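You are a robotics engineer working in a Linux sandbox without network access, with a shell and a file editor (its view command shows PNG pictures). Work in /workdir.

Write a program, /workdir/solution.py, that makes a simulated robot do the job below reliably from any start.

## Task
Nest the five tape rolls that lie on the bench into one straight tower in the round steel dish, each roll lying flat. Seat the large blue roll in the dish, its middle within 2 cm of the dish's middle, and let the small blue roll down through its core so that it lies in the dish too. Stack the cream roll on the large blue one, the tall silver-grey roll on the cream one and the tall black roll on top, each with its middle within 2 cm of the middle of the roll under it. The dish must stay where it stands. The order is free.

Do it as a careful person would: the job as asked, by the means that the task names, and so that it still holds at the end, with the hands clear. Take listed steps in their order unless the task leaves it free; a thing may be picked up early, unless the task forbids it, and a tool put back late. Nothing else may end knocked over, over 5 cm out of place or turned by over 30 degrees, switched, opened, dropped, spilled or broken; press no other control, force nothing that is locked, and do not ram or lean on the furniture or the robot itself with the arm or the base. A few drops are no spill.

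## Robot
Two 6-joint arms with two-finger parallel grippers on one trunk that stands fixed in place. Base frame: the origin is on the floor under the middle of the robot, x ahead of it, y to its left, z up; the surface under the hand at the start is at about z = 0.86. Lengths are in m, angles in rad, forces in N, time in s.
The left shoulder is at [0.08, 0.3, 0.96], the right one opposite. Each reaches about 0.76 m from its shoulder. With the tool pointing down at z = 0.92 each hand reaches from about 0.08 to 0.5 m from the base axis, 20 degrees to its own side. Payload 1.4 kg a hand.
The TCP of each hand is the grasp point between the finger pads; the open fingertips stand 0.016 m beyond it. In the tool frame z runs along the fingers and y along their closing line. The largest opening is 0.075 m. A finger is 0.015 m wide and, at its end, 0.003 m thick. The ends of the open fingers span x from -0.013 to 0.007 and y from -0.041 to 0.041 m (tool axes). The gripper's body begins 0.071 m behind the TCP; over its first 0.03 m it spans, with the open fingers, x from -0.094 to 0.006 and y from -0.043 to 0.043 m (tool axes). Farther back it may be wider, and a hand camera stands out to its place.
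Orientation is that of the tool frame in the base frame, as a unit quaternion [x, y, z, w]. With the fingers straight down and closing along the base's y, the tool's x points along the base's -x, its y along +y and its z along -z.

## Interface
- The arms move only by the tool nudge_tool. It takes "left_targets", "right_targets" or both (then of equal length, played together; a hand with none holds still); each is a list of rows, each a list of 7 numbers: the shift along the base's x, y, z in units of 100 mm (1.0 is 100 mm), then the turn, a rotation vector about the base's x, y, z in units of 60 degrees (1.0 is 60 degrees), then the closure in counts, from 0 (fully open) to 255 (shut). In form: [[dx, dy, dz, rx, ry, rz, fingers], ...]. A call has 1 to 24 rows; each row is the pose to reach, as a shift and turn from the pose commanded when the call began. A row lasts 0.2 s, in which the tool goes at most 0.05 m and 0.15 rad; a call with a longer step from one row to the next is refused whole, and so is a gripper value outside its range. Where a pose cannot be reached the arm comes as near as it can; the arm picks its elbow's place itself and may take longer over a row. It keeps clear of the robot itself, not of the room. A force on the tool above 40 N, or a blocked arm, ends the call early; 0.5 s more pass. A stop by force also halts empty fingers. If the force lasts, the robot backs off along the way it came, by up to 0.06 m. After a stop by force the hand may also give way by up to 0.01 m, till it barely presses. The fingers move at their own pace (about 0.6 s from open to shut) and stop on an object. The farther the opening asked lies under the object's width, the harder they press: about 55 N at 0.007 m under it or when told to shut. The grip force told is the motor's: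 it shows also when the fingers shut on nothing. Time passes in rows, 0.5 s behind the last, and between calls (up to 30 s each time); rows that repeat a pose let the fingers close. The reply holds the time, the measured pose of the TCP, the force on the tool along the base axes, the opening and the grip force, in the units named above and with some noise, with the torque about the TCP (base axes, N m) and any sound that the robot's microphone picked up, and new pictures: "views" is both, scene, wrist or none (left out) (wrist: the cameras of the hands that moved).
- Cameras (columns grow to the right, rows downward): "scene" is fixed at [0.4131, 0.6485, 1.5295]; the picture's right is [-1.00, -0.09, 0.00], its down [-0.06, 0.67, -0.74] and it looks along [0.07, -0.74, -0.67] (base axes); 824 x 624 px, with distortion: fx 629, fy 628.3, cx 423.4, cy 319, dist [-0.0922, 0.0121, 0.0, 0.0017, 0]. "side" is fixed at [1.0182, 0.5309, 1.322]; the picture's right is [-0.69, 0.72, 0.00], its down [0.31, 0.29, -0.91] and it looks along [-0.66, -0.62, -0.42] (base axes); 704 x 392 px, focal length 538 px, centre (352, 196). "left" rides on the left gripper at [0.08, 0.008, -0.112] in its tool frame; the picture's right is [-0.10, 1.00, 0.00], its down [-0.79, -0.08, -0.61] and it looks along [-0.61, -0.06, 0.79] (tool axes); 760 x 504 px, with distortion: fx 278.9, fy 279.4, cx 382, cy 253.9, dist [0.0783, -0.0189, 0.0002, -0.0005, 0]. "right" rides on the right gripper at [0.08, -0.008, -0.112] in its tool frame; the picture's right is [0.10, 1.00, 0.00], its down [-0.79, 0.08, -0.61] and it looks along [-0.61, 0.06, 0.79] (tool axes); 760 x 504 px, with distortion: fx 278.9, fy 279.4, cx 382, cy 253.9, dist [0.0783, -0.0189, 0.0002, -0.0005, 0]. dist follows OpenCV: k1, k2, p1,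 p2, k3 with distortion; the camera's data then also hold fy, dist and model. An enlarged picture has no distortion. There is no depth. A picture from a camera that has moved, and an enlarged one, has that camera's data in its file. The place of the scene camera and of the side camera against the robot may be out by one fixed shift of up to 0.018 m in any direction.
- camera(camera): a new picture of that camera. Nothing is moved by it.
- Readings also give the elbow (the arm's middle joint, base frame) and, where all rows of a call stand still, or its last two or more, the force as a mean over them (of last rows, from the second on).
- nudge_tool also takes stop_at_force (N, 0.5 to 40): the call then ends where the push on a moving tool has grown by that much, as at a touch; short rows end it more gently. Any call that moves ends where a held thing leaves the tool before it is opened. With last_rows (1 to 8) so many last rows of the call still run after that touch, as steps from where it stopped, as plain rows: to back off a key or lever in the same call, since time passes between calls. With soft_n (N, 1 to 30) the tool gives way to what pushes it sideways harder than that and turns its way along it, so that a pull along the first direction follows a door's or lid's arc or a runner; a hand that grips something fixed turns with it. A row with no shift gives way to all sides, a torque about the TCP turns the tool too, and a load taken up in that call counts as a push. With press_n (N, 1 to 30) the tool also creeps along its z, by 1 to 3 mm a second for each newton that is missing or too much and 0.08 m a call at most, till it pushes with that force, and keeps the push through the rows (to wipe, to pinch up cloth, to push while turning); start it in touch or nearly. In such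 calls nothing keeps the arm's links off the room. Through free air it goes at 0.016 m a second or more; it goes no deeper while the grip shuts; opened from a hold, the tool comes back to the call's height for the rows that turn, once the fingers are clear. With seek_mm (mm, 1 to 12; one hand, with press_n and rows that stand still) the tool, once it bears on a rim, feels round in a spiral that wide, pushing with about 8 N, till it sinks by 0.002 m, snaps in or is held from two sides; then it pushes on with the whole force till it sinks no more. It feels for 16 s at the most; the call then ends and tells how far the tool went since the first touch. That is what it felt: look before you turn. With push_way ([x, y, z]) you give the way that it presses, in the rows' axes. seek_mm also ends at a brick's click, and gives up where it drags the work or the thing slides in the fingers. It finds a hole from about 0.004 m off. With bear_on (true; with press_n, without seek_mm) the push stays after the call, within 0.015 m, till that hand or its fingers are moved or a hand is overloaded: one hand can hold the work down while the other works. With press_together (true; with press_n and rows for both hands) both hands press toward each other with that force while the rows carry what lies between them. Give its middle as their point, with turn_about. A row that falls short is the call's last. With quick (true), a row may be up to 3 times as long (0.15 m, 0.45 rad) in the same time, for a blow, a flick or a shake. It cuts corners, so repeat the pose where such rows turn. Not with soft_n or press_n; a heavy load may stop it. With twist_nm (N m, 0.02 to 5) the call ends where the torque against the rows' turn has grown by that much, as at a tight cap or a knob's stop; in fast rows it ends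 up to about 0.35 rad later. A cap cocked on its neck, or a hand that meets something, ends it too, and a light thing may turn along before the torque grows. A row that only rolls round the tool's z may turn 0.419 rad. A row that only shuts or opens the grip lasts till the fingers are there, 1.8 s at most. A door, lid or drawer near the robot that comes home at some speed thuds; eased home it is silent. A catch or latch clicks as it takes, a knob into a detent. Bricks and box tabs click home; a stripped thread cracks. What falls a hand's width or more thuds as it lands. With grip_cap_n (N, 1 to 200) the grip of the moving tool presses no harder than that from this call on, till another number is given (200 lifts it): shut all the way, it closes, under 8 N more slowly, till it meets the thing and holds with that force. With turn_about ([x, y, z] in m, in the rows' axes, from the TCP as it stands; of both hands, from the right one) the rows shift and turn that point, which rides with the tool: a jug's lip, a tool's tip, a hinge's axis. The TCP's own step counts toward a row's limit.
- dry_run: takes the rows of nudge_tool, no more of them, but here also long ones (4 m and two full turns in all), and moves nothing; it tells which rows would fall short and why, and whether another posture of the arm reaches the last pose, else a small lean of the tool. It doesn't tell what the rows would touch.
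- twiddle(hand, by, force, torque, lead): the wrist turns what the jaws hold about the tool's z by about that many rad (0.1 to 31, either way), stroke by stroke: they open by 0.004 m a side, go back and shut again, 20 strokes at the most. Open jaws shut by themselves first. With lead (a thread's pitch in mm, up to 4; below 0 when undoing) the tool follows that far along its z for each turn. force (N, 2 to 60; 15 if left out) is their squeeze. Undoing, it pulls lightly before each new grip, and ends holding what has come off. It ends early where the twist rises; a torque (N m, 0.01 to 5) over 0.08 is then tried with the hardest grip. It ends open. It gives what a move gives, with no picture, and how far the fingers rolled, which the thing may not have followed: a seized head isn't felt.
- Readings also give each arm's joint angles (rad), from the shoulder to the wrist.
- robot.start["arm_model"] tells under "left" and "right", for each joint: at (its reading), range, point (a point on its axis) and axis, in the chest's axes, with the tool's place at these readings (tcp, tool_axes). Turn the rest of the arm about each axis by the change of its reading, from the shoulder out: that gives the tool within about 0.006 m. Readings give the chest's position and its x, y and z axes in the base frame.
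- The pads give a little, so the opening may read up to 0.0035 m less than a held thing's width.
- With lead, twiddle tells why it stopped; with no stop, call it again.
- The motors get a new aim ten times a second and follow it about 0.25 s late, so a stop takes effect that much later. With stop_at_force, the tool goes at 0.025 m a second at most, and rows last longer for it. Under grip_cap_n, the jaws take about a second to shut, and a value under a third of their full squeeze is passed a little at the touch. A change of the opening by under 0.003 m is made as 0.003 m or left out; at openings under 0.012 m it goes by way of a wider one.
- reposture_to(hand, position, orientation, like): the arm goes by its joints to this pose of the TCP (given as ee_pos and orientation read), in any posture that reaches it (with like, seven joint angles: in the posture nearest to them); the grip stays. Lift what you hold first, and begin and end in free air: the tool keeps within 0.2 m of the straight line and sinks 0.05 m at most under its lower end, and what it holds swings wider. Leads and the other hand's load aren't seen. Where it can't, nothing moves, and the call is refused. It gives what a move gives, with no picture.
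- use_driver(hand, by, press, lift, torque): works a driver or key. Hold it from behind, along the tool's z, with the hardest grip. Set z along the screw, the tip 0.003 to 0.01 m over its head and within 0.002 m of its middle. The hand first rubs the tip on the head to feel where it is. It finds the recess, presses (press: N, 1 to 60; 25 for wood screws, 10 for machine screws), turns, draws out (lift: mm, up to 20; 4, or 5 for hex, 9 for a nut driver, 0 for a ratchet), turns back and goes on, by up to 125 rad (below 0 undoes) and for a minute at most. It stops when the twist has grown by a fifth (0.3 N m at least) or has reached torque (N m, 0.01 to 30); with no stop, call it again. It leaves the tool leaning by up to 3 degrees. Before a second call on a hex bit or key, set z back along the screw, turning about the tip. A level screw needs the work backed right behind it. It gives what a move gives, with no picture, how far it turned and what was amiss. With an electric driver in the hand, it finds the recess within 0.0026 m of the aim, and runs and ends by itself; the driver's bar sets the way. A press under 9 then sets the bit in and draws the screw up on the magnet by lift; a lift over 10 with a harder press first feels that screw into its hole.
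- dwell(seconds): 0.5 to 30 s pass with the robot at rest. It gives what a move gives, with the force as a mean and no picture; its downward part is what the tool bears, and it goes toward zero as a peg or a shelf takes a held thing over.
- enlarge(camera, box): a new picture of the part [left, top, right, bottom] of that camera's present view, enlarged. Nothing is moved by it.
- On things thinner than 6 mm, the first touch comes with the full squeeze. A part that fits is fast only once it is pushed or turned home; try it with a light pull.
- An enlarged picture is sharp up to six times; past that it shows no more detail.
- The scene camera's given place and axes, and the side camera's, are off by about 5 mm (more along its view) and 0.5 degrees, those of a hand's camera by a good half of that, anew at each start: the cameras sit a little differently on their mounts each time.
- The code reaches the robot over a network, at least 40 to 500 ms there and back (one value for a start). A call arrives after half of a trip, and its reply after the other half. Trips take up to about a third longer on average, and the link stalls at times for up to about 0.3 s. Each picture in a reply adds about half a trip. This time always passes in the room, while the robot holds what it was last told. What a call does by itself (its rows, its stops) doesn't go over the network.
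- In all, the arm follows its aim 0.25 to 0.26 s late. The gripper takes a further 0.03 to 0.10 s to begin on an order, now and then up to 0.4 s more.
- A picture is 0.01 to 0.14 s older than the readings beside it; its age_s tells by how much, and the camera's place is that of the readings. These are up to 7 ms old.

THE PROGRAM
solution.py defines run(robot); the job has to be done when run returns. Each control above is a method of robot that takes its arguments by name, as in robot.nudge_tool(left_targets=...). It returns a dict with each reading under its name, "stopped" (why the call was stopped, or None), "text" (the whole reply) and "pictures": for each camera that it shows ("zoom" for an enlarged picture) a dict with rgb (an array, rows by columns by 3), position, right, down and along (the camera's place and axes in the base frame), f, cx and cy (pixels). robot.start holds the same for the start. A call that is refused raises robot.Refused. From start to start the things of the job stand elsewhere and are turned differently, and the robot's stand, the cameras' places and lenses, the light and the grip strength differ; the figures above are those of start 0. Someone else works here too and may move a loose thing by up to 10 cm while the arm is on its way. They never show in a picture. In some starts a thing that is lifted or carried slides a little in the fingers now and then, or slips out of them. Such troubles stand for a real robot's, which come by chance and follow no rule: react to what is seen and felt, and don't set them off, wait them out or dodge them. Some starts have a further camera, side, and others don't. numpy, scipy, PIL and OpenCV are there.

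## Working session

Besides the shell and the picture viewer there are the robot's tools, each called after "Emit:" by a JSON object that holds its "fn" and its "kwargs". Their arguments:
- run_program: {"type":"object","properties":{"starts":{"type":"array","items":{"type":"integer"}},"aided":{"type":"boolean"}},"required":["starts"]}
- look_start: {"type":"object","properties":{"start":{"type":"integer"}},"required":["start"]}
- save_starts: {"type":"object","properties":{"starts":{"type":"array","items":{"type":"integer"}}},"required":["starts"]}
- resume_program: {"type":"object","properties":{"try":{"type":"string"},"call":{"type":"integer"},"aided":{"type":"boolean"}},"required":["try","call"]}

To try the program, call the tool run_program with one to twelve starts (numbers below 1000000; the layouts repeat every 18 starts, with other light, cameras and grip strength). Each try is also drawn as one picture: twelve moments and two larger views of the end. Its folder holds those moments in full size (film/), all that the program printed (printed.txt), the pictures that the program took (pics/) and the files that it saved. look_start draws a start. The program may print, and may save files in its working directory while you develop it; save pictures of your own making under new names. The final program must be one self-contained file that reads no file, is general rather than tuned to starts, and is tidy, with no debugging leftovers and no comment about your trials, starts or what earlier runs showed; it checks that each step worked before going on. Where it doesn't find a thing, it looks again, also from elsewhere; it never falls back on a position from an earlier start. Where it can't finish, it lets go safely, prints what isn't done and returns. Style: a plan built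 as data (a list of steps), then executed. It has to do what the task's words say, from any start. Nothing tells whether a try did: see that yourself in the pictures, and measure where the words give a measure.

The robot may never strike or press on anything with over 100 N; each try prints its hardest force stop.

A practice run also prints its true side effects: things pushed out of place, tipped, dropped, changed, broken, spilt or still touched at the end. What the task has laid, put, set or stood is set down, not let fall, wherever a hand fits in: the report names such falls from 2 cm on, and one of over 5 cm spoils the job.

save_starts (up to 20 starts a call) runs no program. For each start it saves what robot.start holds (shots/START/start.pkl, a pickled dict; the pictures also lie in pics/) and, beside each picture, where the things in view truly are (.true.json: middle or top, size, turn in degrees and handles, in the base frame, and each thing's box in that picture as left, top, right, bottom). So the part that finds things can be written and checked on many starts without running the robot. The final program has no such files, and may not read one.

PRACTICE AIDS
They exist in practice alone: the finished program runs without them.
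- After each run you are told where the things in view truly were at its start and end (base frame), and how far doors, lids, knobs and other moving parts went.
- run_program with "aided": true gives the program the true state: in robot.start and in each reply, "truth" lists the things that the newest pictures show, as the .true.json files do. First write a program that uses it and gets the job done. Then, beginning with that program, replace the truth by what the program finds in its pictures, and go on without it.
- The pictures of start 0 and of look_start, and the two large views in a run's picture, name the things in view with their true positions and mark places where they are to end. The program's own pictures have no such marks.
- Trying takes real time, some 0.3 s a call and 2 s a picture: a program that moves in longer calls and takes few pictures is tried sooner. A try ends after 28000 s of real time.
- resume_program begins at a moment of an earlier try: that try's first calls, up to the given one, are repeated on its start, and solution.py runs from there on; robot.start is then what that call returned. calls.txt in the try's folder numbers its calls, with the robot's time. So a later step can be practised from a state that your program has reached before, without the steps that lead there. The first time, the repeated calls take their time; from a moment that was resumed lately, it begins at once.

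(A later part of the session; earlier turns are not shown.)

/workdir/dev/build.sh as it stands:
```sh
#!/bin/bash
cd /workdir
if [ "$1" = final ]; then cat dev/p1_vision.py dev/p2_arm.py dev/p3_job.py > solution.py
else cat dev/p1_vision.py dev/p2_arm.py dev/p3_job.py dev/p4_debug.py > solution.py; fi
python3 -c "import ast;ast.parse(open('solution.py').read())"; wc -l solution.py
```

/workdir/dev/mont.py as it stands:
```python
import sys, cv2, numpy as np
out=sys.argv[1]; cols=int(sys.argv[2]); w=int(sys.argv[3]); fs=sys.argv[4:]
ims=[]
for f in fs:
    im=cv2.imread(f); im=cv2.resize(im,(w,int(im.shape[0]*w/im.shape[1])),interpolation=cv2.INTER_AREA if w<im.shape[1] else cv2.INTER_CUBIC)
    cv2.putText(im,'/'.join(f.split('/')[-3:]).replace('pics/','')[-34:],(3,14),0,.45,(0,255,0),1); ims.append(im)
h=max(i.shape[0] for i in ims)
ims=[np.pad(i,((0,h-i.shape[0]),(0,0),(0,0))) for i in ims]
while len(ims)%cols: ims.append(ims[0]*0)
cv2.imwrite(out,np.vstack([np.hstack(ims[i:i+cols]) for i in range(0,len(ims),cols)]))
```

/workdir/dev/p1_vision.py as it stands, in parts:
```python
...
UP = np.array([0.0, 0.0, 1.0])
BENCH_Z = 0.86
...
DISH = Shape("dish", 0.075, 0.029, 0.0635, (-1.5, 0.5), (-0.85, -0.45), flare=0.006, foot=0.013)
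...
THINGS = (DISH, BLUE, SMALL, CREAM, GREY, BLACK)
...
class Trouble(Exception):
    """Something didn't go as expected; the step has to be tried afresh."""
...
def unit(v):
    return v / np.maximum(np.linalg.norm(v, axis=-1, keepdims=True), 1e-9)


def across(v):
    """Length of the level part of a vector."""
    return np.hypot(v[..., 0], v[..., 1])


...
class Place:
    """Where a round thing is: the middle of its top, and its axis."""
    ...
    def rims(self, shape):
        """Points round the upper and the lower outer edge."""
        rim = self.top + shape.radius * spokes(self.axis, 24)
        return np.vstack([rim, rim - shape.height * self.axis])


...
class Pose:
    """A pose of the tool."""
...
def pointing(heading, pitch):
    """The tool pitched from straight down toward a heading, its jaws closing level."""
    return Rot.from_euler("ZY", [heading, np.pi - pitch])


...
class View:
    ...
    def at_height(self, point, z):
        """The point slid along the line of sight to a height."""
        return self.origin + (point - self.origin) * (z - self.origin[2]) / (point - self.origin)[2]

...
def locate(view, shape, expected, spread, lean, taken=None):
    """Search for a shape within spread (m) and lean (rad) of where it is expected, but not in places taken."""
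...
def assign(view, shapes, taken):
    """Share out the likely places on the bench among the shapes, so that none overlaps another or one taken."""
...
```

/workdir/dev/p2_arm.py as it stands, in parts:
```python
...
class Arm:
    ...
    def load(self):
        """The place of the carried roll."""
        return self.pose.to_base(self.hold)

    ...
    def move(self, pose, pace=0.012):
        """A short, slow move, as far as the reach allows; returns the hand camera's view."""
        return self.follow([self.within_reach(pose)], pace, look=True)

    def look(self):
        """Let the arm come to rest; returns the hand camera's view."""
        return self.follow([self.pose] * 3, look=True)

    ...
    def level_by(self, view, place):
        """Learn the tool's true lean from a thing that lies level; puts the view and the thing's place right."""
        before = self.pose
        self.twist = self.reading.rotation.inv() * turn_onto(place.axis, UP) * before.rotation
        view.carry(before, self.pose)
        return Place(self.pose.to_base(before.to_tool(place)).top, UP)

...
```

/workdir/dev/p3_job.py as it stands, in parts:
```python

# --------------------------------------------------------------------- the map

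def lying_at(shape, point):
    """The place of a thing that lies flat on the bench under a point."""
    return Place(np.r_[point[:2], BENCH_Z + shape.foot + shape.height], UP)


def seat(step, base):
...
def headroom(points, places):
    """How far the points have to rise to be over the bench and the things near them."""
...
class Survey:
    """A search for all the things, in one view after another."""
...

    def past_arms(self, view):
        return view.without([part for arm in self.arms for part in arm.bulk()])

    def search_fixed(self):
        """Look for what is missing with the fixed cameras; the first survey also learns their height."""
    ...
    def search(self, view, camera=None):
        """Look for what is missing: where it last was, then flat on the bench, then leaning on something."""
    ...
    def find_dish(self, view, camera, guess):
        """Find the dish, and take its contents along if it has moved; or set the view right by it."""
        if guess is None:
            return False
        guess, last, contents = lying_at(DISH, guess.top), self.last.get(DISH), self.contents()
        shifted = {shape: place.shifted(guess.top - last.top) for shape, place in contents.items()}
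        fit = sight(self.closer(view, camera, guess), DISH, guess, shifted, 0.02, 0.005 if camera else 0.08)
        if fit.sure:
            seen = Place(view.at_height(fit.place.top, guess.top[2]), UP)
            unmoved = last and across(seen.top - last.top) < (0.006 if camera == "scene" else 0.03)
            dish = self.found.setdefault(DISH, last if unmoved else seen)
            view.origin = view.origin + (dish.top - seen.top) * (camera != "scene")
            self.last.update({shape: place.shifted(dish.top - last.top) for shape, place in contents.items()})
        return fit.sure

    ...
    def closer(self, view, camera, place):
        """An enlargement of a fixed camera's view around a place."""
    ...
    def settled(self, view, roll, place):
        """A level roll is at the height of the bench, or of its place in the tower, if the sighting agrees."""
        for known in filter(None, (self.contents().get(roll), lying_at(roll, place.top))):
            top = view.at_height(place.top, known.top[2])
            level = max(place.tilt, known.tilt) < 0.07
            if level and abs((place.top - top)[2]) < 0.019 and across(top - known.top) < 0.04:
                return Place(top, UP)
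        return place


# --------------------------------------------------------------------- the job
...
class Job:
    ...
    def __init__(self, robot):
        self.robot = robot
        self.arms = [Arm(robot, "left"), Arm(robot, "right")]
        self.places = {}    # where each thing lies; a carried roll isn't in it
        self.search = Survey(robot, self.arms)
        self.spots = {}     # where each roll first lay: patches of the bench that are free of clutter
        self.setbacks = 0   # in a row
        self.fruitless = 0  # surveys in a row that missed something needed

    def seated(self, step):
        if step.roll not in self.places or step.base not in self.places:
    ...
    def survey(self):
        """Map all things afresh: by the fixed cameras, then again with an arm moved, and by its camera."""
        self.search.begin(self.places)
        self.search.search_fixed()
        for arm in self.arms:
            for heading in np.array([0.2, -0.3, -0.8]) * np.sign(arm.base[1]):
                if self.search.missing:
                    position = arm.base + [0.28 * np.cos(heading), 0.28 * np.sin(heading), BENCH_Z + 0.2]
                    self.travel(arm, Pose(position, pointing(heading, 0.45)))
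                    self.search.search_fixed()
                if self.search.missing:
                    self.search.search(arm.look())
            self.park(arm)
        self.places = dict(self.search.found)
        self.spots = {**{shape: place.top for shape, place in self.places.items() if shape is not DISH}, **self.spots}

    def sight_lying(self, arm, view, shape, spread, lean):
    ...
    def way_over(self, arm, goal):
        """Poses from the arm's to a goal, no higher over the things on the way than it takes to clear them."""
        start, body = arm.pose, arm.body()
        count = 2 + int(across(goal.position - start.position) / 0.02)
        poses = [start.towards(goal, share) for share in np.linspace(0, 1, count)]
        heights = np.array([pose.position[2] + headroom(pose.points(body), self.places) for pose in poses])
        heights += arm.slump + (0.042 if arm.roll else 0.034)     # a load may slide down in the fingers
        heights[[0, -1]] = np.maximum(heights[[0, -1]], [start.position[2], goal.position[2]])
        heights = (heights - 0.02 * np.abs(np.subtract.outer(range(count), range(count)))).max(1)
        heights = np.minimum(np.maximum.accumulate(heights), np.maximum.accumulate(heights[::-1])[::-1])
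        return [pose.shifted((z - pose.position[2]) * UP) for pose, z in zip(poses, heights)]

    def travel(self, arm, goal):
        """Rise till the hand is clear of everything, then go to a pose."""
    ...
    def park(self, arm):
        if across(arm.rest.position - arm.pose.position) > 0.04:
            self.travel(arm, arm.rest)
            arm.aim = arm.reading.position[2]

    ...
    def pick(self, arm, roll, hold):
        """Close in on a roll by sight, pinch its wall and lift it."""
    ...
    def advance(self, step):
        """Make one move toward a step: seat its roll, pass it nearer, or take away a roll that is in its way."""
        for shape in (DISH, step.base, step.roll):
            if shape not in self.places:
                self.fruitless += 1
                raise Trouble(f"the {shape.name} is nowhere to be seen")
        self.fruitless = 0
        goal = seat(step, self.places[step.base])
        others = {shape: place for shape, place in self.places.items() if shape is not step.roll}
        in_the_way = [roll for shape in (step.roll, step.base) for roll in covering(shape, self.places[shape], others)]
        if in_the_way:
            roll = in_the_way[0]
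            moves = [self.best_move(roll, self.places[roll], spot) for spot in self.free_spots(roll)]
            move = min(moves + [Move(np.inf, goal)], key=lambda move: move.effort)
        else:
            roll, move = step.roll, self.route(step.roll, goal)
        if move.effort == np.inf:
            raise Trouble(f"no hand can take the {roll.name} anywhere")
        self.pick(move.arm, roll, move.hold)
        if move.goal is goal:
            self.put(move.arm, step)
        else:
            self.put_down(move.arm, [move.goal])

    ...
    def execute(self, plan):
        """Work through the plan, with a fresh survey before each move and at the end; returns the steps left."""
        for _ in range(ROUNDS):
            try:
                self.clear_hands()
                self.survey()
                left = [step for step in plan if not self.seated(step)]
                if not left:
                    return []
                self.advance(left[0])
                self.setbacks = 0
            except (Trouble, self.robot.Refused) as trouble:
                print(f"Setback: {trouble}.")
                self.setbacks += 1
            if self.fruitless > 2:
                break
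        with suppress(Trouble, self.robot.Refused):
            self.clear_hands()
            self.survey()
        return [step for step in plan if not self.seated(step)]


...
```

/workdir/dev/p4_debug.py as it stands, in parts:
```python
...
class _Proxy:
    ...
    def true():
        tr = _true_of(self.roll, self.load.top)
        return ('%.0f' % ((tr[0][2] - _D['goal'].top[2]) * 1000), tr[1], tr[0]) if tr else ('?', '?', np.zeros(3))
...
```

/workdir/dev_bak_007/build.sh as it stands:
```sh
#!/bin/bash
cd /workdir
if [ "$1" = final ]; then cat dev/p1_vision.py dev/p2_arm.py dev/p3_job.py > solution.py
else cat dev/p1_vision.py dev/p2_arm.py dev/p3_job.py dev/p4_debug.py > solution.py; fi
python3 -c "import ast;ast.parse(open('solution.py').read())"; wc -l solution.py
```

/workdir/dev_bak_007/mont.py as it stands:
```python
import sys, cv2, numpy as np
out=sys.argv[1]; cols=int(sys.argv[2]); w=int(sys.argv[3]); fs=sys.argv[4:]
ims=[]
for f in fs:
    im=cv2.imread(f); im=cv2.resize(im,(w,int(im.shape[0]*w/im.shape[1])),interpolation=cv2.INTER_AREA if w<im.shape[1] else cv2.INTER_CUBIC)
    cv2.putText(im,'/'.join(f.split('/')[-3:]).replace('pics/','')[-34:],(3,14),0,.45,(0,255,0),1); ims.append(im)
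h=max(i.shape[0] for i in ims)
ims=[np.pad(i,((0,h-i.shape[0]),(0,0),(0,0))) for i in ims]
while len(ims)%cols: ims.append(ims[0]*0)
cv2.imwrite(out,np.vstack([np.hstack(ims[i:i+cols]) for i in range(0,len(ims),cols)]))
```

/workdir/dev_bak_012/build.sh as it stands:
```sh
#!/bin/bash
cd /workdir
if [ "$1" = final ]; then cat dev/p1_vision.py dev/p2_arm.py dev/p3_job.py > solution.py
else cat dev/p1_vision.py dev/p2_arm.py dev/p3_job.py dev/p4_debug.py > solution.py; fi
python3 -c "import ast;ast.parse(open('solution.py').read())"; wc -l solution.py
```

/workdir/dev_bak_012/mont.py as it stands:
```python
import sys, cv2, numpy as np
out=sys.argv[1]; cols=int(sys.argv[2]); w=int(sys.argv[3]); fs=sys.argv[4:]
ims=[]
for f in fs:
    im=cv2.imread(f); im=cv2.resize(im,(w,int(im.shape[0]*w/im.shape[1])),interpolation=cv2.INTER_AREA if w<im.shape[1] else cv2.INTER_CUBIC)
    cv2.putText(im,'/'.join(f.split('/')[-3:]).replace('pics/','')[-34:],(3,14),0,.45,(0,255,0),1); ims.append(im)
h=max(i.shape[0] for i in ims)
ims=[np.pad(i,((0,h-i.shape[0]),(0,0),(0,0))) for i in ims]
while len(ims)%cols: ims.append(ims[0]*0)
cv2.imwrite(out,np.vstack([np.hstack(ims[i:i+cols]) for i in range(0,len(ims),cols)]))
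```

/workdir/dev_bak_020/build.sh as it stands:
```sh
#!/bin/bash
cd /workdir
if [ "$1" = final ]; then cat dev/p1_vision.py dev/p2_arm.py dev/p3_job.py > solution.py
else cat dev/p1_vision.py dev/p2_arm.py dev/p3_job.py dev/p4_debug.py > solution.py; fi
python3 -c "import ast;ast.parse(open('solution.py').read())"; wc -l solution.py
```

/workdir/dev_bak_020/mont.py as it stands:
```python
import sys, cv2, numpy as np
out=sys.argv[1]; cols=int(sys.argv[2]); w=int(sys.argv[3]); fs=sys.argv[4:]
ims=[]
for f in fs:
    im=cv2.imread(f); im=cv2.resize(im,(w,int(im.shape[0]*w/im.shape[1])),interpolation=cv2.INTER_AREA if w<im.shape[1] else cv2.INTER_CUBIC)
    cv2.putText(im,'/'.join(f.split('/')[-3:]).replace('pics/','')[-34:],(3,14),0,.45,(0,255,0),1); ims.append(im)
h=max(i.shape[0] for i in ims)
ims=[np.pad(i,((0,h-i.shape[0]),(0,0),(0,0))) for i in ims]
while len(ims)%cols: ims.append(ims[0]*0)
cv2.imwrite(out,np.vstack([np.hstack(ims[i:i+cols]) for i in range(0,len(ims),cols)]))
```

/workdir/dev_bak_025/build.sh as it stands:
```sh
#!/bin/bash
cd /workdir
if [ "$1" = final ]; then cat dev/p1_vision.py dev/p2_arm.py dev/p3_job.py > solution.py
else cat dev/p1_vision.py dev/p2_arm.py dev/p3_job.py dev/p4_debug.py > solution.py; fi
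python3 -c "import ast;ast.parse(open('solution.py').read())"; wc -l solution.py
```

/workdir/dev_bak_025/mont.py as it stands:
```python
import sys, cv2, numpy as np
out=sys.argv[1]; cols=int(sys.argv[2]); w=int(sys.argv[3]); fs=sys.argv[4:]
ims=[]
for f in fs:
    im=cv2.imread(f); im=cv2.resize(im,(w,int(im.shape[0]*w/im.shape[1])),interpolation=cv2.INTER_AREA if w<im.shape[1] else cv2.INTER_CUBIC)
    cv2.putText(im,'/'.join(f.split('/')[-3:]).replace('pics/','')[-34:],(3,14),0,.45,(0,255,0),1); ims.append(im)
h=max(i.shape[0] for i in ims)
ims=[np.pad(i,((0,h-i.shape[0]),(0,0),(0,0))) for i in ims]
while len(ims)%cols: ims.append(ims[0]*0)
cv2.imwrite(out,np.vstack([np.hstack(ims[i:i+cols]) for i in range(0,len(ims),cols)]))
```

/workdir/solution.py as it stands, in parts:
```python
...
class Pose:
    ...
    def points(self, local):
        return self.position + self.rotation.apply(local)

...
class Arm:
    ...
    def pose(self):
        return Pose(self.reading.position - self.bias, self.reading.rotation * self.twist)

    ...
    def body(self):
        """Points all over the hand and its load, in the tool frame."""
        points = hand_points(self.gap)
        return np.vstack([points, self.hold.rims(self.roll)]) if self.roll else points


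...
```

View /workdir/runs/029_start67/pics/007_scene.png

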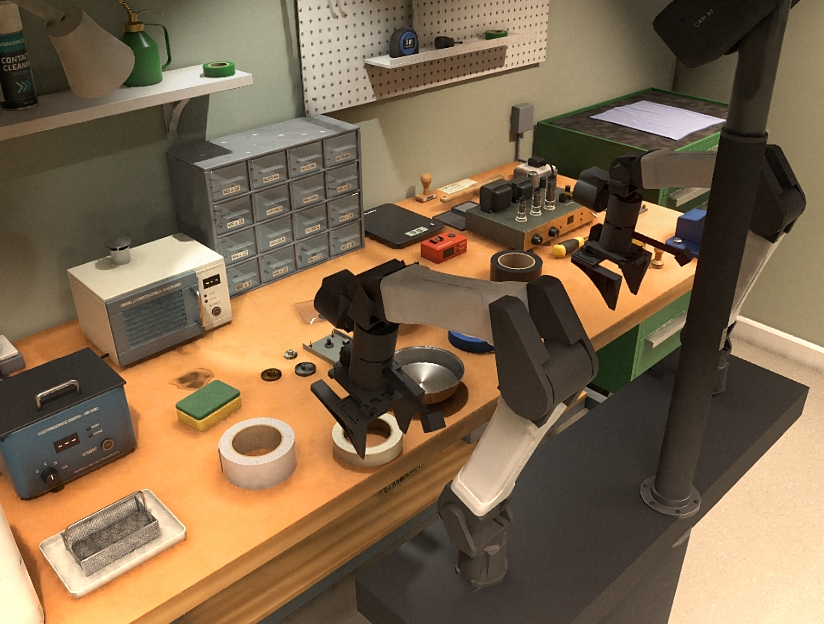

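```bash
cd /workdir && python3 dev/mont.py /tmp/m.png 3 520 runs/029_start67/pics/012_scene.png runs/029_start67/pics/018_scene.png runs/029_start67/pics/022_scene.png runs/029_start67/pics/015_left.png runs/029_start67/pics/019_left.png runs/029_start67/pics/023_left.png; python3 - <<'E'
import pickle,glob,numpy as np
np.set_printoptions(precision=2,suppress=True)
P=[]
for f in sorted(glob.glob('shots/*/start.pkl')):
    s=pickle.load(open(f,'rb'))
    P.append((f.split('/')[1],np.array(s['pictures']['scene']['position']),np.array(s['pictures']['side']['position']) if 'side' in s['pictures'] else None))
for p in P: print(*p)
E
```

```text
0 [0.41 0.65 1.53] [1.02 0.53 1.32]
1 [ 0.95 -0.57  1.46] [0.91 0.7  1.36]
10 [0.41 0.87 1.56] [ 0.83 -0.67  1.4 ]
11 [ 0.84 -0.46  1.72] [0.89 0.64 1.35]
12 [ 0.87 -0.53  1.56] [ 0.78 -1.11  1.32]
13 [ 0.78 -0.7   2.06] [ 0.85 -0.81  1.17]
14 [ 0.93 -0.41  1.73] [ 0.92 -0.81  1.16]
15 [ 0.95 -0.53  1.7 ] [ 0.84 -0.91  1.17]
16 [0.9  0.39 1.73] [ 0.88 -0.67  1.3 ]
17 [ 0.66 -0.57  1.7 ] [ 1.03 -0.7   1.15]
2 [0.38 0.59 1.71] [ 0.84 -0.86  1.17]
200 [ 0.74 -0.76  1.52] [0.59 0.86 1.3 ]
201 [ 0.66 -0.48  1.73] [0.71 0.78 1.32]
202 [0.92 0.15 1.78] [-0.05  0.87  1.24]
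203 [ 0.94 -0.55  1.58] [1.01 0.62 1.22]
204 [0.97 0.13 1.78] [0.82 1.14 1.5 ]
205 [ 0.9  -0.64  1.63] [0.89 0.79 1.26]
206 [1.   0.42 1.69] [ 0.93 -1.24  1.22]
207 [0.53 0.78 1.6 ] [0.89 1.19 1.33]
208 [1.05 0.39 1.7 ] [ 0.98 -0.66  1.16]
209 [ 0.92 -0.62  1.53] [0.74 0.76 1.24]
210 [ 0.8  -0.38  1.74] [-0.06  0.87  1.25]
211 [ 0.85 -0.56  1.64] [ 0.2  -0.88  1.33]
212 [ 0.89 -0.68  1.52] [0.84 0.84 1.22]
213 [ 0.8  -0.69  1.65] [1.03 1.05 1.52]
215 [ 0.6  -0.79  1.47] [ 0.95 -1.46  1.67]
216 [0.82 0.54 1.54] [0.69 1.12 1.26]
217 [ 0.83 -0.55  1.59] [0.99 1.01 1.51]
218 [ 0.92 -0.67  1.52] [0.64 0.83 1.36]
219 [0.9  0.43 1.65] [ 1.   -1.04  1.37]
3 [ 0.82 -0.61  1.54] [0.93 0.71 1.26]
4 [ 0.96 -0.13  1.72] [-0.04  0.85  1.33]
5 [ 0.74 -0.49  1.75] [0.79 0.75 1.26]
6 [ 1.   -0.29  1.7 ] [0.83 1.13 1.53]
7 [ 0.83 -0.48  1.79] [ 0.69 -0.95  1.17]
8 [ 0.75 -0.56  1.78] [1.03 0.68 1.34]
9 [0.46 0.83 1.53] [ 0.82 -0.82  1.27]
```

View /tmp/m.png

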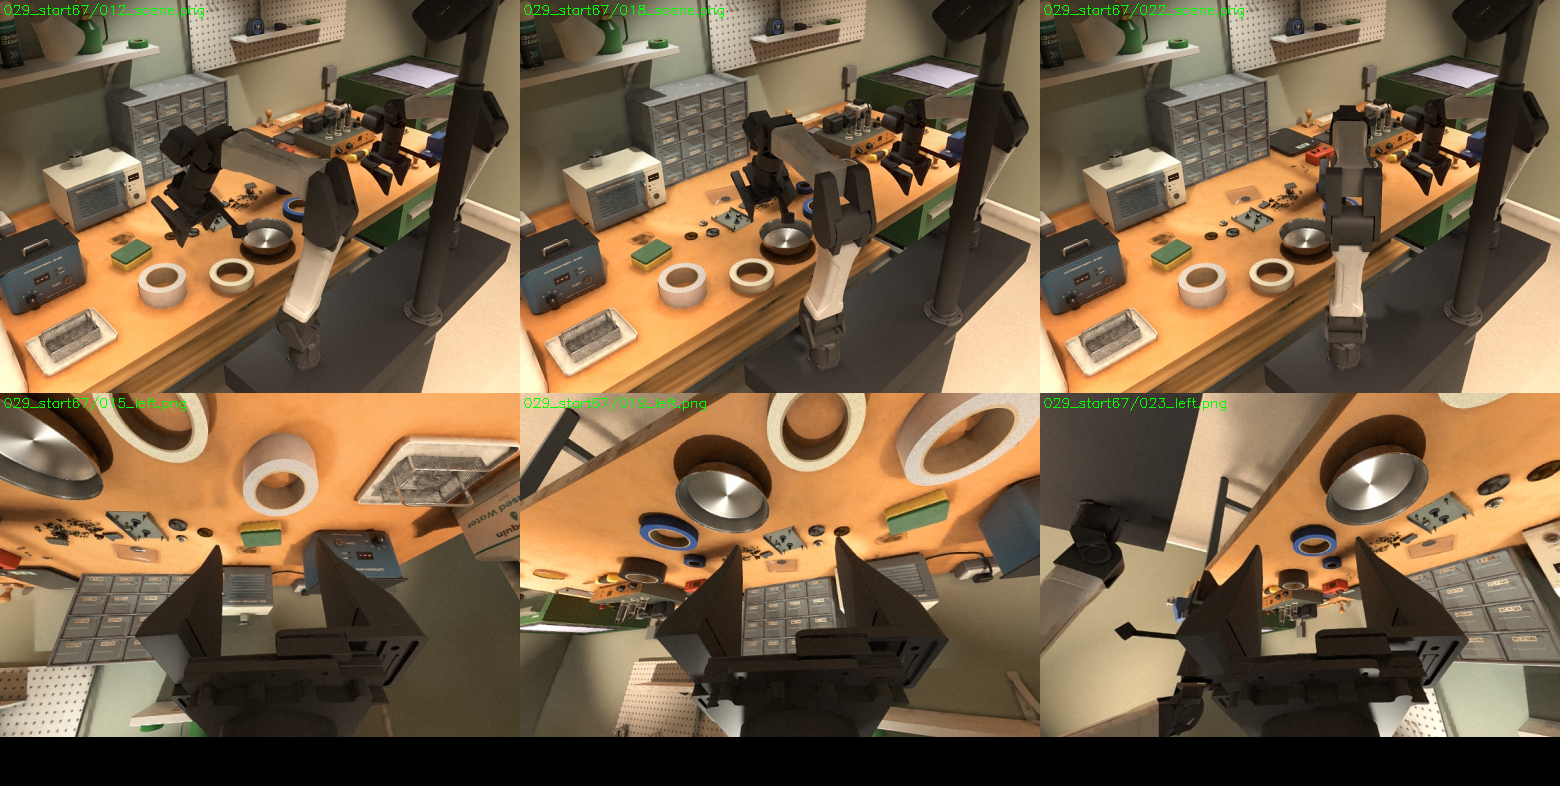

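```bash
cd /workdir && python3 dev/dig.py '027_start67' | cut -c1-1500; grep -n -- "->\|TROUBLE" runs/027_start67/log.txt | cut -c1-230 | head -50; cat runs/026_start67/printed.txt | head -20
```

```text
027_start67 NO#1(surv dish e0.65 c1.0 m1.4) NO#2(surv cream e0.66 c0.7 m2.7) | 14 large r30 NO#28(surv dish* e0.63 c0.9 m0.8) NO#29(surv dish* e0.56 c1.0 m0.6) NO#30(surv dish* e0.61 c0.9 m0.7) NO#34(surv large e0.64 c0.7 m2.3) NO#35(surv cream e0.66 c0.7 m2.7) NO#36(surv small e0.00 c0.0 m-0.0) NO#37(surv large e0.63 c0.7 m2.3) NO#38(surv cream e0.67 c0.7 m2.7) NO#39(surv large e0.66 c1.0 m1.3) NO#40(surv large e0.63 c1.0 m1.1) NO#41(surv cream e0.61 c1.0 m0.9) NO#42(surv cream e0.58 c1.0 m0.7) NO#43(surv small e0.61 c1.0 m1.9) NO#44(surv small e0.62 c1.0 m2.1) NO#45(surv large e0.60 c1.0 m0.8) NO#46(surv large e0.58 c1.0 m0.7) NO#47(surv cream e0.60 c1.0 m0.8) NO#48(surv cream e0.60 c1.0 m0.8) NO#49(surv small e0.61 c1.0 m1.9) NO#50(surv small e0.51 c1.0 m0.7) | 65 small r30 jump#64(large* 5 -3 -0) NO#71(surv dish* e0.61 c0.9 m0.7) NO#72(surv dish* e0.60 c1.0 m0.8) NO#73(surv dish* e0.61 c0.9 m0.7) OK#77(surv large e0.67 c0.7 m2.7) OK#78(surv large e0.68 c0.7 m2.9) NO#81(surv cream e0.66 c0.7 m2.7) NO#82(surv cream e0.66 c0.7 m2.7) NO#83(surv cream e0.60 c1.0 m0.7) OK#84(surv cream e0.68 c1.0 m1.1) NO#85(surv cream e0.60 c1.0 m0.8) NO#86(surv cream e0.60 c1.0 m0.8) | 108 cream l30 NO#102(surv dish* e0.61 c0.8 m0.4) NO#103(surv dish* e0.58 c0.8 m0.6) NO#104(surv dish* e0.58 c0.7 m0.3) NO#108(surv black e0.66 c1.0 m3.1) NO#109(surv black e0.66 c1.0 m3.1) NO#110(surv black e0.57 c1.0 m0.7) NO#111(surv black e0.59 c1.0 m0.8) NO#112(surv black e0.00 c0.0 m-0.0) OK#113(surv dish*
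17:14    -> {'silve': '[435 401 908]', 'black': '[558 -358 908]', 'dish': '[412 82 902]', 'large': '[458 -114 885]', 'small': '[592 -182 879]', 'cream': '[362 250 885]'}
19:14    -> right pitch 30 hold [-3 -46 3] effort [14] to [412 82 898]
25:16    -> bias [-6 6 9] twist [ 2.3  6.4 -1.2]
71:41    -> stays
104:65    -> {'silve': '[435 401 908]', 'black': '[558 -358 908]', 'dish': '[412 82 902]', 'large': '[413 80 898]', 'cream': '[362 252 885]', 'small': '[592 -180 879]'}
106:65    -> right pitch 30 hold [-2 23 7] effort [21] to [413 80 892]
154:91    -> stays
178:108    -> {'black': '[558 -358 908]', 'silve': '[435 401 908]', 'large': '[413 73 898]', 'small': '[410 78 892]', 'dish': '[412 82 902]', 'cream': '[362 252 885]'}
180:108    -> left pitch 30 hold [-3 -46 3] effort [7] to [413 73 923]
186:110    -> bias [11 -2 -11] twist [ 1.2 -2.3 -0.6]
223:130    -> stays
242:143    -> {'cream': '[415 78 923]', 'small': '[410 78 892]', 'large': '[413 73 898]', 'silve': '[435 401 908]', 'dish': '[412 82 902]', 'black': '[562 -352 908]'}
244:143    -> left pitch 30 hold [-6 -46 -4] effort [0] to [415 78 971]
284:164    -> stays
303:177    -> {'silve': '[412 81 971]', 'small': '[410 78 892]', 'cream': '[415 78 923]', 'large': '[413 73 898]', 'dish': '[412 82 902]', 'black': '[562 -352 908]'}
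305:177    -> right pitch 35 hold [-5 -46 -4] effort [1] to [412 81 1019]
348:200    -> stays
384:224    -> {'dish': '[412 82 902]', 'black': '[419 83 1019]', 'silve': '[412 81 971]', 'small': '[410 78 892]', 'cream': '[415 78 923]', 'large': '[413 73 898]'}
Setback: the fingers don't get round the wall of the cream roll.
Setback: the right arm was stopped: stopped in row 9 (right hand): the arm was blocked (hand on the other arm); the commanded pose is now the measured one.
The tower stands in the dish.
```

```bash
cd /workdir && cat dev/t_plan.py; cat dev/t_reg.py
```

```text
exec(open('dev/p1_vision.py').read()+open('dev/p2_arm.py').read()+open('dev/p3_job.py').read())
import pickle,json,time,types
order=[BLUE,DISH,SMALL,CREAM,GREY,BLACK]
for s in range(18):
    d=pickle.load(open(f'shots/{s}/start.pkl','rb')); T=json.load(open(f'shots/{s}/pics/000_scene.true.json'))['things']
    j=Job(types.SimpleNamespace(start=d)); j.places={sh:lying_at(sh,np.array(t['centre'])) for sh,t in zip(order,T)}
    j.spots={sh:p.top for sh,p in j.places.items() if sh is not DISH}
    line='%2d'%s; t0=time.time()
    for st in PLAN:
        goal=seat(st,j.places[st.base]); line+=' |'
        for k in range(3):
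            m=j.route(st.roll,goal)
            line+=' %s%2.0f%s e%2.0f'%(m.arm.name[0],np.degrees(np.arccos(-m.hold.axis[2])),'-+'[int(m.hold.top[1]>0)],m.effort*1e3)
            j.places[st.roll]=m.goal
            if m.goal is goal: break
    print(line,'%.1f'%(time.time()-t0))
"""convergence of locate() on saved fits with perturbed expectations"""
import sys,glob,pickle,json,time,os
def load(src,**kw):
    G={'__name__':'x'}; s=open(src).read()
    for a,b in kw.get('sub',[]):
        assert a in s,a; s=s.replace(a,b)
    import types; m=types.ModuleType('x'); sys.modules['x']=m; exec(s,m.__dict__); return m
import numpy as np, cv2
def mkview(m,d):
    pic=dict(rgb=cv2.imdecode(d['rgb'],1),position=d['origin'],right=d['axes'][0],down=d['axes'][1],along=d['axes'][2],f=d['focal'][0],fy=d['focal'][1],cx=d['centre'][0]+.5,cy=d['centre'][1]+.5,dist=d['dist'])
    v=m.View(pic,1,d['bench']); v.hidden=cv2.imdecode(d['hidden'],0); return v
def cases(globs,step):
    out=[]
    for g in globs:
        for f in sorted(glob.glob(g))[::step]:
            d=pickle.load(open(f,'rb'))
            if d['fit'][2]>0.7 and np.max(d['spread'])<0.03: d['f']=f; out.append(d)
    return out
def test(m,C,name):
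    rng=np.random.default_rng(0); bad=[]; n=0; t=time.time()
    for d in C:
        sh=[s for s in m.THINGS if s.name==d['shape']][0]; sh=m.replace(sh,sunk=d['sunk']); v=mkview(m,d)
        for k in range(d.get('reps',1)):
            e=m.Place(d['fit'][0]+rng.uniform(-1,1,3)*d['spread']*0.7,m.unit(d['fit'][1]+rng.uniform(-1,1,3)*d['lean']*0.5))
            f=m.locate(v,sh,e,d['spread'],d['lean']); n+=1
            err=np.linalg.norm(f.place.top-d['fit'][0])
            if f.edges<d['fit'][2]-0.06: bad.append('%s:%s:%.0f%s'%(d['f'][-12:-4].replace('/fits/','_'),d['shape'][:3],err*1000,'!' if f.sure else ''))
    print(name,'bad',len(bad),'of',n,'%.0fs'%(time.time()-t),' '.join(bad)[:700],flush=True)
def held_cases():
    G={}; exec(open('/workdir/dev/t_held.py').read().split("if __name__")[0].replace('exec(open(','exec(open('),globals())
    out=[]
    for n in (150,152,154,156,178,181):
        v=held_view('/workdir/runs/012_start5/pics/%d_right.png'%n,0.019); p=np.radians(49.8)
        e=Place(np.array([-4.7,-49.8,-6.3])/1000,np.array([-np.sin(p),0.005,-np.cos(p)]))
        rng=np.random.default_rng(0)
        f=max((refine(v,BLACK,e.shifted(rng.normal(size=3)*0.001),e,0.005,0.06) for k in range(30)),key=lambda f:f.edges)
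        print(n,round(f.edges,2),f.place.top*1000)
        for sp,le in ((0.005,0.06),(0.025,0.35)):
            out.append(dict(rgb=cv2.imencode('.png',v.rgb)[1],hidden=cv2.imencode('.png',v.hidden)[1],origin=v.origin,axes=v.axes,focal=v.focal,centre=v.centre,dist=v.dist,bench=v.bench,shape=BLACK.name,sunk=False,spread=sp,lean=le,fit=(f.place.top,f.place.axis,f.edges),f='H%d_%d.pkl'%(n,sp*1000),reps=3))
    return out
if __name__=='__main__':
    pickle.dump(held_cases(),open('/workdir/dev/held.pkl','wb'))
```

```bash
cd /workdir && python3 - <<'E'
import json,glob,numpy as np
seen={}
xs=[]
for d in sorted(glob.glob('shots/*')):
    for f in glob.glob(d+'/pics/000_*.true.json'):
        for t in json.load(open(f))['things']:
            c=t.get('centre') or t.get('top'); s=t.get('size')
            if c is None or s is None: continue
            if t['name'] in ('masking tape','screw dish','insulating tape','duct tape') and c[2]<0.9 and c[0]<0.8: xs.append(c[:2]); continue
            top=c[2]+s[2]/2; r=max(s[:2])/2
            if top>0.99 and c[0]-r<0.66 and abs(c[1])-r<0.55: seen[(d.split('/')[1],t['name'])]=(np.round(c,2),np.round(s,2))
for k,v in seen.items(): print(k,*v)
xs=np.array(xs); print(xs.min(0),xs.max(0))
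T=json.load(open('shots/0/pics/000_scene.true.json'))['things']; print(len(T),[t['name'] for t in T])
E
```

```text
[ 0.36  -0.431] [0.713 0.453]
16 ['masking tape', 'screw dish', 'insulating tape', 'masking tape', 'duct tape', 'duct tape', '3 x 10 mm flange screw', 'push rivet', 'wire basket', 'drip tray', '3 x 6 mm countersunk screw', '3 x 8 mm tapping screw', '3 x 6 mm tapping screw', '3.5 x 10 mm tapping screw', 'universal joint', '3 x 8 mm tapping screw']
```

```bash
cd /workdir && cp -r dev dev_bak_029 && python3 - <<'E'
p='dev/p3_job.py'; s=open(p).read()
def rep(a,b):
    global s
    assert s.count(a)==1,(s.count(a),a); s=s.replace(a,b)

rep('''# --------------------------------------------------------------------- the map

def lying_at''','''# --------------------------------------------------------------------- the map

LOOKOUTS = np.array([(x, y * side) for side in (1, -1) for x, y in ((0.4, 0.38), (0.58, 0.34), (0.6, 0.1), (0.4, 0.1))])
HAND_RANGE = 0.45   # how far off a hand camera can place a roll


def lying_at''')

rep('''    def past_arms(self, view):''','''    def lookouts(self):
        """Goes through points for a hand to look at: where the missing things last were, then all the bench."""
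        yield from (self.last[shape].top[:2] for shape in THINGS if shape in self.last and shape in self.missing)
        yield from (point for point in LOOKOUTS if self.missing)

    def past_arms(self, view):''')

rep('''        if guess is None:
            return
        close = self.closer(view, camera, guess)''','''        if guess is None or (camera is None and np.linalg.norm(guess.top - view.origin) > HAND_RANGE):
            return
        close = self.closer(view, camera, guess)''')

rep('''                return Place(top, UP)
        return place
''','''                return Place(top, UP)
        buried = max(BENCH_Z - place.rims(roll)[:, 2].min(), 0)
        return Place(view.at_height(place.top, place.top[2] + buried), place.axis)
''')

rep('''        for arm in self.arms:
            for heading in np.array([0.2, -0.3, -0.8]) * np.sign(arm.base[1]):
                if self.search.missing:
                    position = arm.base + [0.28 * np.cos(heading), 0.28 * np.sin(heading), BENCH_Z + 0.2]
                    self.travel(arm, Pose(position, pointing(heading, 0.45)))
                    self.search.search_fixed()
                if self.search.missing:
                    self.search.search(arm.look())
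            self.park(arm)
        self.places = dict(self.search.found)
        self.spots = {**{shape: place.top for shape, place in self.places.items() if shape is not DISH}, **self.spots}
''','''        for point in self.search.lookouts():
            arm, idle = self.arms if point[1] > 0 else self.arms[::-1]
            self.park(idle)
            way = np.r_[point, 0] - arm.base
            position = arm.base + np.clip(across(way) - 0.11, 0.26, 0.44) * unit(way) + (BENCH_Z + 0.2) * UP
            self.travel(arm, Pose(position, pointing(arm.heading(position), 0.45)))
            self.search.search_fixed()
            if self.search.missing:
                self.search.search(self.level_look(arm))
        for arm in self.arms:
            self.park(arm)
        self.places = dict(self.search.found)
        self.spots = {**{shape: place.top for shape, place in self.places.items() if shape is not DISH}, **self.spots}

    def level_look(self, arm):
        """The hand camera's view; till the arm has its bearings, it is set level by the clearest thing on the bench."""
        view = arm.look()
        if not arm.oriented:
            fits = [locate(view, shape, place, 0.03, 0.1) for shape, place in assign(view, THINGS, {}).items()]
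            fits = [fit for fit in fits if fit.sure and fit.merit > 3 and fit.place.tilt < 0.16]
            if fits:
                arm.level_by(view, max(fits, key=lambda fit: fit.merit).place)
        return view
''')

rep('''        self.fruitless = 0  # surveys in a row that missed something needed''','''        self.fruitless = 0  # surveys in a row that left nothing to try''')
rep('''        for shape in (DISH, step.base, step.roll):
            if shape not in self.places:
                self.fruitless += 1
                raise Trouble(f"the {shape.name} is nowhere to be seen")
        self.fruitless = 0
''','''        self.fruitless += 1
        for shape in (DISH, step.base, step.roll):
            if shape not in self.places:
                raise Trouble(f"the {shape.name} is nowhere to be seen")
''')
rep('''        self.pick(move.arm, roll, move.hold)
''','''        self.fruitless = 0
        self.pick(move.arm, roll, move.hold)
''')
rep('''            if self.fruitless > 2:
                break''','''            if self.fruitless > 2 or self.setbacks > 9:
                break''')
open(p,'w').write(s)
E
python3 dev/t_plan.py
```

```text
 0 | r40+ e16 | r45+ e22 | l30- e12 | l30- e 1 | r50+ e 7 2.7
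 1 | l30- e14 | l50+ e23 | l30+ e12 | l30- e 1 | r30- e 0 l30- e 1 4.2
 2 | l35+ e16 | r45+ e22 | l30- e12 | l35- e 2 | r50+ e 7 3.0
 3 | r45+ e18 | r45- e22 | l30- e12 | l40- e 3 | r55- e14 2.8
 4 | r30+ e14 | r30+ e21 | l30- e12 | l30- e 0 | r35- e 2 4.2
 5 | r35+ e15 | r45- e22 | l35+ e13 | l40- e 2 | r45- e 6 2.7
 6 | l35- e16 | l30+ e21 | l30+ e12 | l30- e 1 | r30- e 0 l40- e 2 4.1
 7 | r30- e14 | r30- e21 | l30- e12 | l35- e 2 | r45- e 3 2.6
 8 | r30- e14 | r35+ e22 | l30- e12 | l35- e 2 | r40- e 3 2.7
 9 | r30+ e14 | r30- e21 | l30+ e12 | l30- e 0 | r45- e 3 3.8
10 | l45+ e18 | r50- e23 | l30+ e12 | l30- e 0 | r45- e 4 l45- e 5 4.0
11 | r30- e14 | r45+ e22 | l40- e14 | l45- e 3 | r40- e 3 2.7
12 | r30- e14 | r35- e22 | l30+ e12 | l30- e 0 | r35- e 2 2.9
13 | r30- e14 | r30+ e21 | l30+ e12 | l30- e 0 | r35- e 2 2.9
14 | r45- e21 | r50- e23 | l30- e12 | l40- e 3 | r55- e20 3.0
15 | r30+ e14 | r50+ e23 | l30+ e12 | l30- e 0 | r50- e 6 2.7
16 | r30- e14 | r30+ e21 | l30+ e12 | l30- e 0 | r35- e 2 2.7
17 | r30+ e14 | r45- e22 | l30- e12 | l30- e 1 | r40- e 2 2.7
```

```bash
cd /workdir && python3 - <<'E'
p='dev/p3_job.py'; s=open(p).read()
def rep(a,b):
    global s
    assert s.count(a)==1,(s.count(a),a); s=s.replace(a,b)
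rep('''        start, body = arm.pose, arm.body()
''','''        start, body = arm.pose, arm.body()
        things = {shape: place for shape, place in {**self.search.last, **self.places}.items() if shape is not arm.roll}
''')
rep('''headroom(pose.points(body), self.places) for pose in poses])''','''headroom(pose.points(body), things) for pose in poses])''')
open(p,'w').write(s)
E
cat > dev/p7_blind.py <<'E'


ROUNDS = 10
_ex = Survey.examine
def _ex2(self, view, camera, roll, guess):
    if camera and guess is not None and not (DISH in self.found and across(guess.top - self.found[DISH].top) < 0.04): return
    return _ex(self, view, camera, roll, guess)
Survey.examine = _ex2
E
cat >> dev/p6_noside.py <<'E'
ROUNDS = 10
E
dev/build.sh; cat dev/p6_noside.py >> solution.py; tail -8 solution.py
```

```text
1309 solution.py
    open('log.txt', 'w').write('\n'.join(_LOGF) + '\n')


_run1 = run
def run(robot):
    robot.start['pictures'].pop('side', None)
    _run1(robot)
ROUNDS = 10
```

Emit:
{"fn": "run_program", "kwargs": {"starts": [67], "aided": true}}

```text
start 67: the program ran to its end; ended at 761 s after 282 calls; force stops 0; side effects: none; picture: runs/030_start67/film.png
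truly, at the start (base frame, m): masking tape middle [0.459, -0.126, 0.872], turned -86.0 degrees; screw dish middle [0.411, 0.07, 0.881], turned -3.0 degrees; insulating tape middle [0.594, -0.195, 0.869], turned -72.0 degrees; masking tape middle [0.36, 0.24, 0.872], turned 8.0 degrees; duct tape middle [0.438, 0.394, 0.884], turned 157.0 degrees; duct tape middle [0.565, -0.37, 0.884], turned 169.0 degrees; sponge middle [0.61, 0.38, 0.876]; brass gear middle [0.63, 0.24, 0.866], turned -90.0 degrees; drive pulley middle [0.6, 0.185, 0.867], turned -90.0 degrees; nylon pinion middle [0.66, 0.175, 0.866], turned -90.0 degrees; stripped tape transport middle [0.615, 0.1, 0.868], turned -87.0 degrees; bath start key middle [0.598, 0.565, 0.901], slid to -0.0 (shut 0.0, open 0.002); push rivet middle [0.624, -0.094, 0.863], turned -37.0 degrees; 2.5 x 4 mm tapping screw middle [0.631, -0.099, 0.863], turned -90.0 degrees; 3 x 8 mm tapping screw middle [0.617, -0.084, 0.862], turned 15.0 degrees; 2.5 x 4 mm tapping screw middle [0.624, -0.09, 0.863], turned -90.0 degrees
truly, at the end (base frame, m): masking tape middle [0.416, 0.066, 0.886], turned -59.0 degrees; screw dish middle [0.411, 0.07, 0.881], turned -3.0 degrees; insulating tape middle [0.414, 0.073, 0.883], turned -38.0 degrees; masking tape middle [0.413, 0.07, 0.911], turned -12.0 degrees; duct tape middle [0.411, 0.073, 0.948], turned 114.0 degrees; duct tape middle [0.415, 0.072, 0.996], turned -132.0 degrees; sponge middle [0.61, 0.38, 0.876]; drive pulley middle [0.6, 0.185, 0.867], turned -90.0 degrees; brass gear middle [0.63, 0.24, 0.866], turned -90.0 degrees; wire basket middle [0.435, 0.64, 0.897], turned -90.0 degrees; drip tray middle [0.435, 0.64, 0.868], turned -90.0 degrees; felt oil applicator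 middle [0.38, -0.66, 0.886], turned -90.0 degrees; stripped tape transport middle [0.615, 0.1, 0.868], turned -87.0 degrees; nylon pinion middle [0.66, 0.175, 0.866], turned -90.0 degrees; bath start key middle [0.598, 0.565, 0.901], slid to -0.0 (shut 0.0, open 0.002)
truly, parts that move: bath start key slides from 0 (shut) to 2 (open) mm: -0 at the start, -0 to -0 on the way, -0 at the end; input selector turns from -55 (shut) to 55 (open) degrees: -55 at the start, -55 to -55 on the way, -55 at the end; bath lid turns from 0 (shut) to 100 (open) degrees: -0 at the start, -0 to -0 on the way, -0 at the end; volume knob turns from -135 (shut) to 135 (open) degrees: -135 at the start, -135 to -135 on the way, -135 at the end; test key slides from 0 (shut) to 2 (open) mm: -0 at the start, -0 to -0 on the way, -0 at the end; joint yoke turns from -40 (shut) to 40 (open) degrees: 2.2 at the start, 2.2 to 2.2 on the way, 2.2 at the end; bath timer turns from -45 (shut) to 45 (open) degrees: 0 at the start, 0 to 0 on the way, 0 at the end; outer nylon roller turns from 0 (shut) to 360 (open) degrees: 0 at the start, 0 to 0 on the way, 0 at the end
The tower stands in the dish.
```

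```bash
cd /workdir && grep -n -- "->\|TROUBLE" runs/030_start67/log.txt | cut -c1-230 | head -40; grep -v "  move" runs/030_start67/log.txt | head -40 | cut -c1-200
```

```text
43:29    -> {'silve': '[436 401 908]', 'black': '[560 -360 908]', 'dish': '[408 79 902]', 'cream': '[358 247 885]', 'large': '[471 -109 885]', 'small': '[610 -193 879]'}
45:29    -> right pitch 30 hold [-3 -46 3] effort [14] to [408 79 898]
51:31    -> bias [-3 8 11] twist [ 2.4  6.  -1.2]
99:57    -> stays
150:87    -> {'silve': '[436 401 908]', 'black': '[560 -360 908]', 'cream': '[358 247 885]', 'dish': '[408 79 902]', 'large': '[412 79 898]', 'small': '[580 -190 879]'}
152:87    -> right pitch 30 hold [-2 23 7] effort [21] to [412 79 892]
200:113    -> stays
229:134    -> {'silve': '[436 401 908]', 'black': '[560 -360 908]', 'cream': '[358 247 885]', 'dish': '[408 79 902]', 'large': '[414 74 898]', 'small': '[412 80 892]'}
231:134    -> left pitch 30 hold [-3 -46 3] effort [9] to [414 74 923]
237:136    -> bias [15 1 -11] twist [ 1.1 -2.3 -0.5]
274:156    -> stays
303:176    -> {'silve': '[436 401 908]', 'black': '[560 -360 908]', 'dish': '[408 79 902]', 'cream': '[411 77 923]', 'small': '[412 80 892]', 'large': '[414 74 898]'}
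305:176    -> left pitch 30 hold [-6 -46 -4] effort [0] to [411 77 971]
345:197    -> stays
408:236    -> {'dish': '[408 79 902]', 'silve': '[409 80 971]', 'cream': '[411 77 923]', 'small': '[412 80 892]', 'large': '[414 74 898]', 'black': '[559 -384 908]'}
410:236    -> right pitch 35 hold [-5 -46 -4] effort [1] to [409 80 1019]
453:259    -> stays
489:282    -> {'dish': '[408 79 902]', 'black': '[413 79 1019]', 'silve': '[409 80 971]', 'cream': '[411 77 923]', 'small': '[412 80 892]', 'large': '[414 74 898]'}
0 CLEAR_HANDS
4 SURVEY
6   fit#1 silve e0.96 c1.0 m8.3 OK d [1 -0 -1] ax [0.3 0. ] err [3 4 -5] T[438 394 908] t0
7   fit#2 black e0.86 c1.0 m5.5 OK d [9 -12 -6] ax [0.1 0.3] err [5 -3 -8] T[565 -370 908] t0
7   fit#3 black e0.86 c1.0 m5.5 OK d [3 -4 -2] ax [-0.   0.4] err [8 -7 -10] T[565 -370 908] t0
10   fit#4 dish e0.89 c1.0 m1.6 OK d [1 -2 0] ax [0. 0.] err [-4 9 0] T[411 70 902] t0
11   fit#5 cream e0.95 c1.0 m7.8 OK d [3 -2 -3] ax [0.2 0.1] err [2 4 -4] T[360 240 884] t0
12   fit#6 cream e0.81 c0.9 m5.7 OK d [-16 -6 16] ax [ 3.6 -0.7] err [63 161 14] T[360 240 884] t0
12   fit#7 black e0.57 c1.0 m1.7 NO d [-6 0 2] ax [2.6 0.2] err [370 -30 2] T[438 394 908] t0
15   fit#8 cream e0.94 c0.9 m3.4 OK d [-19 -5 23] ax [-5.8  2.2] err [74 153 24] T[360 240 884] t0
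18   fit#9 large e0.94 c1.0 m10.3 OK d [1 -20 -23] ax [ 4.1 -4.1] err [2 17 -28] T[459 -126 884] t0
18   fit#10 large e0.94 c1.0 m10.3 OK d [0 -0 -0] ax [ 0. -0.] err [16 3 -9] T[459 -126 884] t0
21   fit#11 dish e0.88 c1.0 m3.5 OK d [0 -0 -0] ax [-0.6  0.2] err [14 12 -10] T[411 70 902] t0
21   fit#12 large e0.89 c1.0 m4.9 OK d [15 -25 -15] ax [-1. -0.] err [21 11 -11] T[459 -126 884] t0
21   fit#13 small e0.77 c0.7 m3.5 OK d [23 -19 -13] ax [ 1.1 -2.5] err [31 8 -16] T[594 -195 878] t0
21   fit#14 cream e0.95 c1.0 m4.5 OK d [1 -0 -1] ax [-0.8  0.4] err [6 11 -5] T[360 240 884] t0
21   fit#15 black e0.63 c1.0 m3.7 NO d [34 -4 29] ax [6.6 3.6] err [365 -26 31] T[438 394 908] t0
25   fit#16 large e0.96 c1.0 m10.4 OK d [-14 -11 16] ax [-6.  -0.9] err [29 -7 25] T[459 -126 884] t0
25   fit#17 small e0.87 c0.8 m5.6 OK d [-40 -14 25] ax [-7.6 -1.5] err [51 -4 25] T[594 -195 878] t0
25   fit#18 black e0.90 c1.0 m7.0 OK d [-30 5 22] ax [-6.1 -0.8] err [26 -12 28] T[565 -370 908] t0
28   fit#19 large e0.98 c1.0 m6.3 OK d [0 0 -0] ax [ 0.3 -1.2] err [11 2 6] T[459 -126 884] t0
28   fit#20 small e0.93 c1.0 m8.2 OK d [-0 -0 0] ax [-0.2 -0.7] err [11 -1 5] T[594 -195 878] t0
28   fit#21 black e0.95 c1.0 m8.5 OK d [0 0 -0] ax [-0.1  0.1] err [6 -4 6] T[565 -370 908] t0
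28   fit#22 small e0.93 c1.0 m8.2 OK d [-0 -0 0] ax [-0.2 -0.9] err [10 -1 5] T[594 -195 878] t0
29    -> {'silve': '[436 401 908]', 'black': '[560 -360 908]', 'dish': '[408 79 902]', 'cream': '[358 247 885]', 'large': '[471 -109 885]', 'small': '[610 -193 879]'}
29 ROUTE large 
29    -> right pitch 30 hold [-3 -46 3] effort [14] to [408 79 898]
29 PICK right large 
29 TAKE_BEARINGS right
31   fit#23 dish e0.78 c1.0 m1.7 OK d [-1 14 22] ax [-2.2 -6.1] err [-5 23 22] T[411 70 902] t0
31    -> bias [-3 8 11] twist [ 2.4  6.  -1.2]
34   fit#24 large e0.96 c1.0 m8.8 OK d [-11 -14 3] ax [ 0.3 -0.5] err [1 3 3] T[459 -126 884] t0
35   fit#25 large e0.90 c1.0 m7.4 OK d [1 -1 1] ax [-0.1  0. ] err [2 2 1] T[459 -126 884] t0
36   fit#26 large e0.89 c1.0 m6.7 OK d [-1 0 -0] ax [-0. -0.] err [1 2 0] T[459 -126 884] t0
37   fit#27 large e0.88 c1.0 m5.9 OK d [0 0 -1] ax [-0.   0.1] err [1 2 -0] T[459 -126 884] t0
39   fit#28 large e0.90 c0.9 m5.6 OK d [2 -0 0] ax [2.  1.6] err [2 3 -0] T[455 -130 908] t3 hold [-6 -47 3] [30.   0.5]
39 PUT right large
42   fit#29 large e0.93 c0.9 m5.9 OK d [0 -0 -1] ax [-0.3 -0.7] err [-2 9 3] T[457 26 972] t1 hold [-5 -47 4] [30.5  0.4]
42   fit#30 dish e0.78 c1.0 m1.9 OK d [1 -0 3] ax [-0.8 -0.2] err [-2 8 3] T[411 70 902] t0
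42 LET_DOWN right  0.828 dish
```

```bash
cd /workdir && dev/build.sh; cat dev/p7_blind.py >> solution.py
```

```text
1309 solution.py
```

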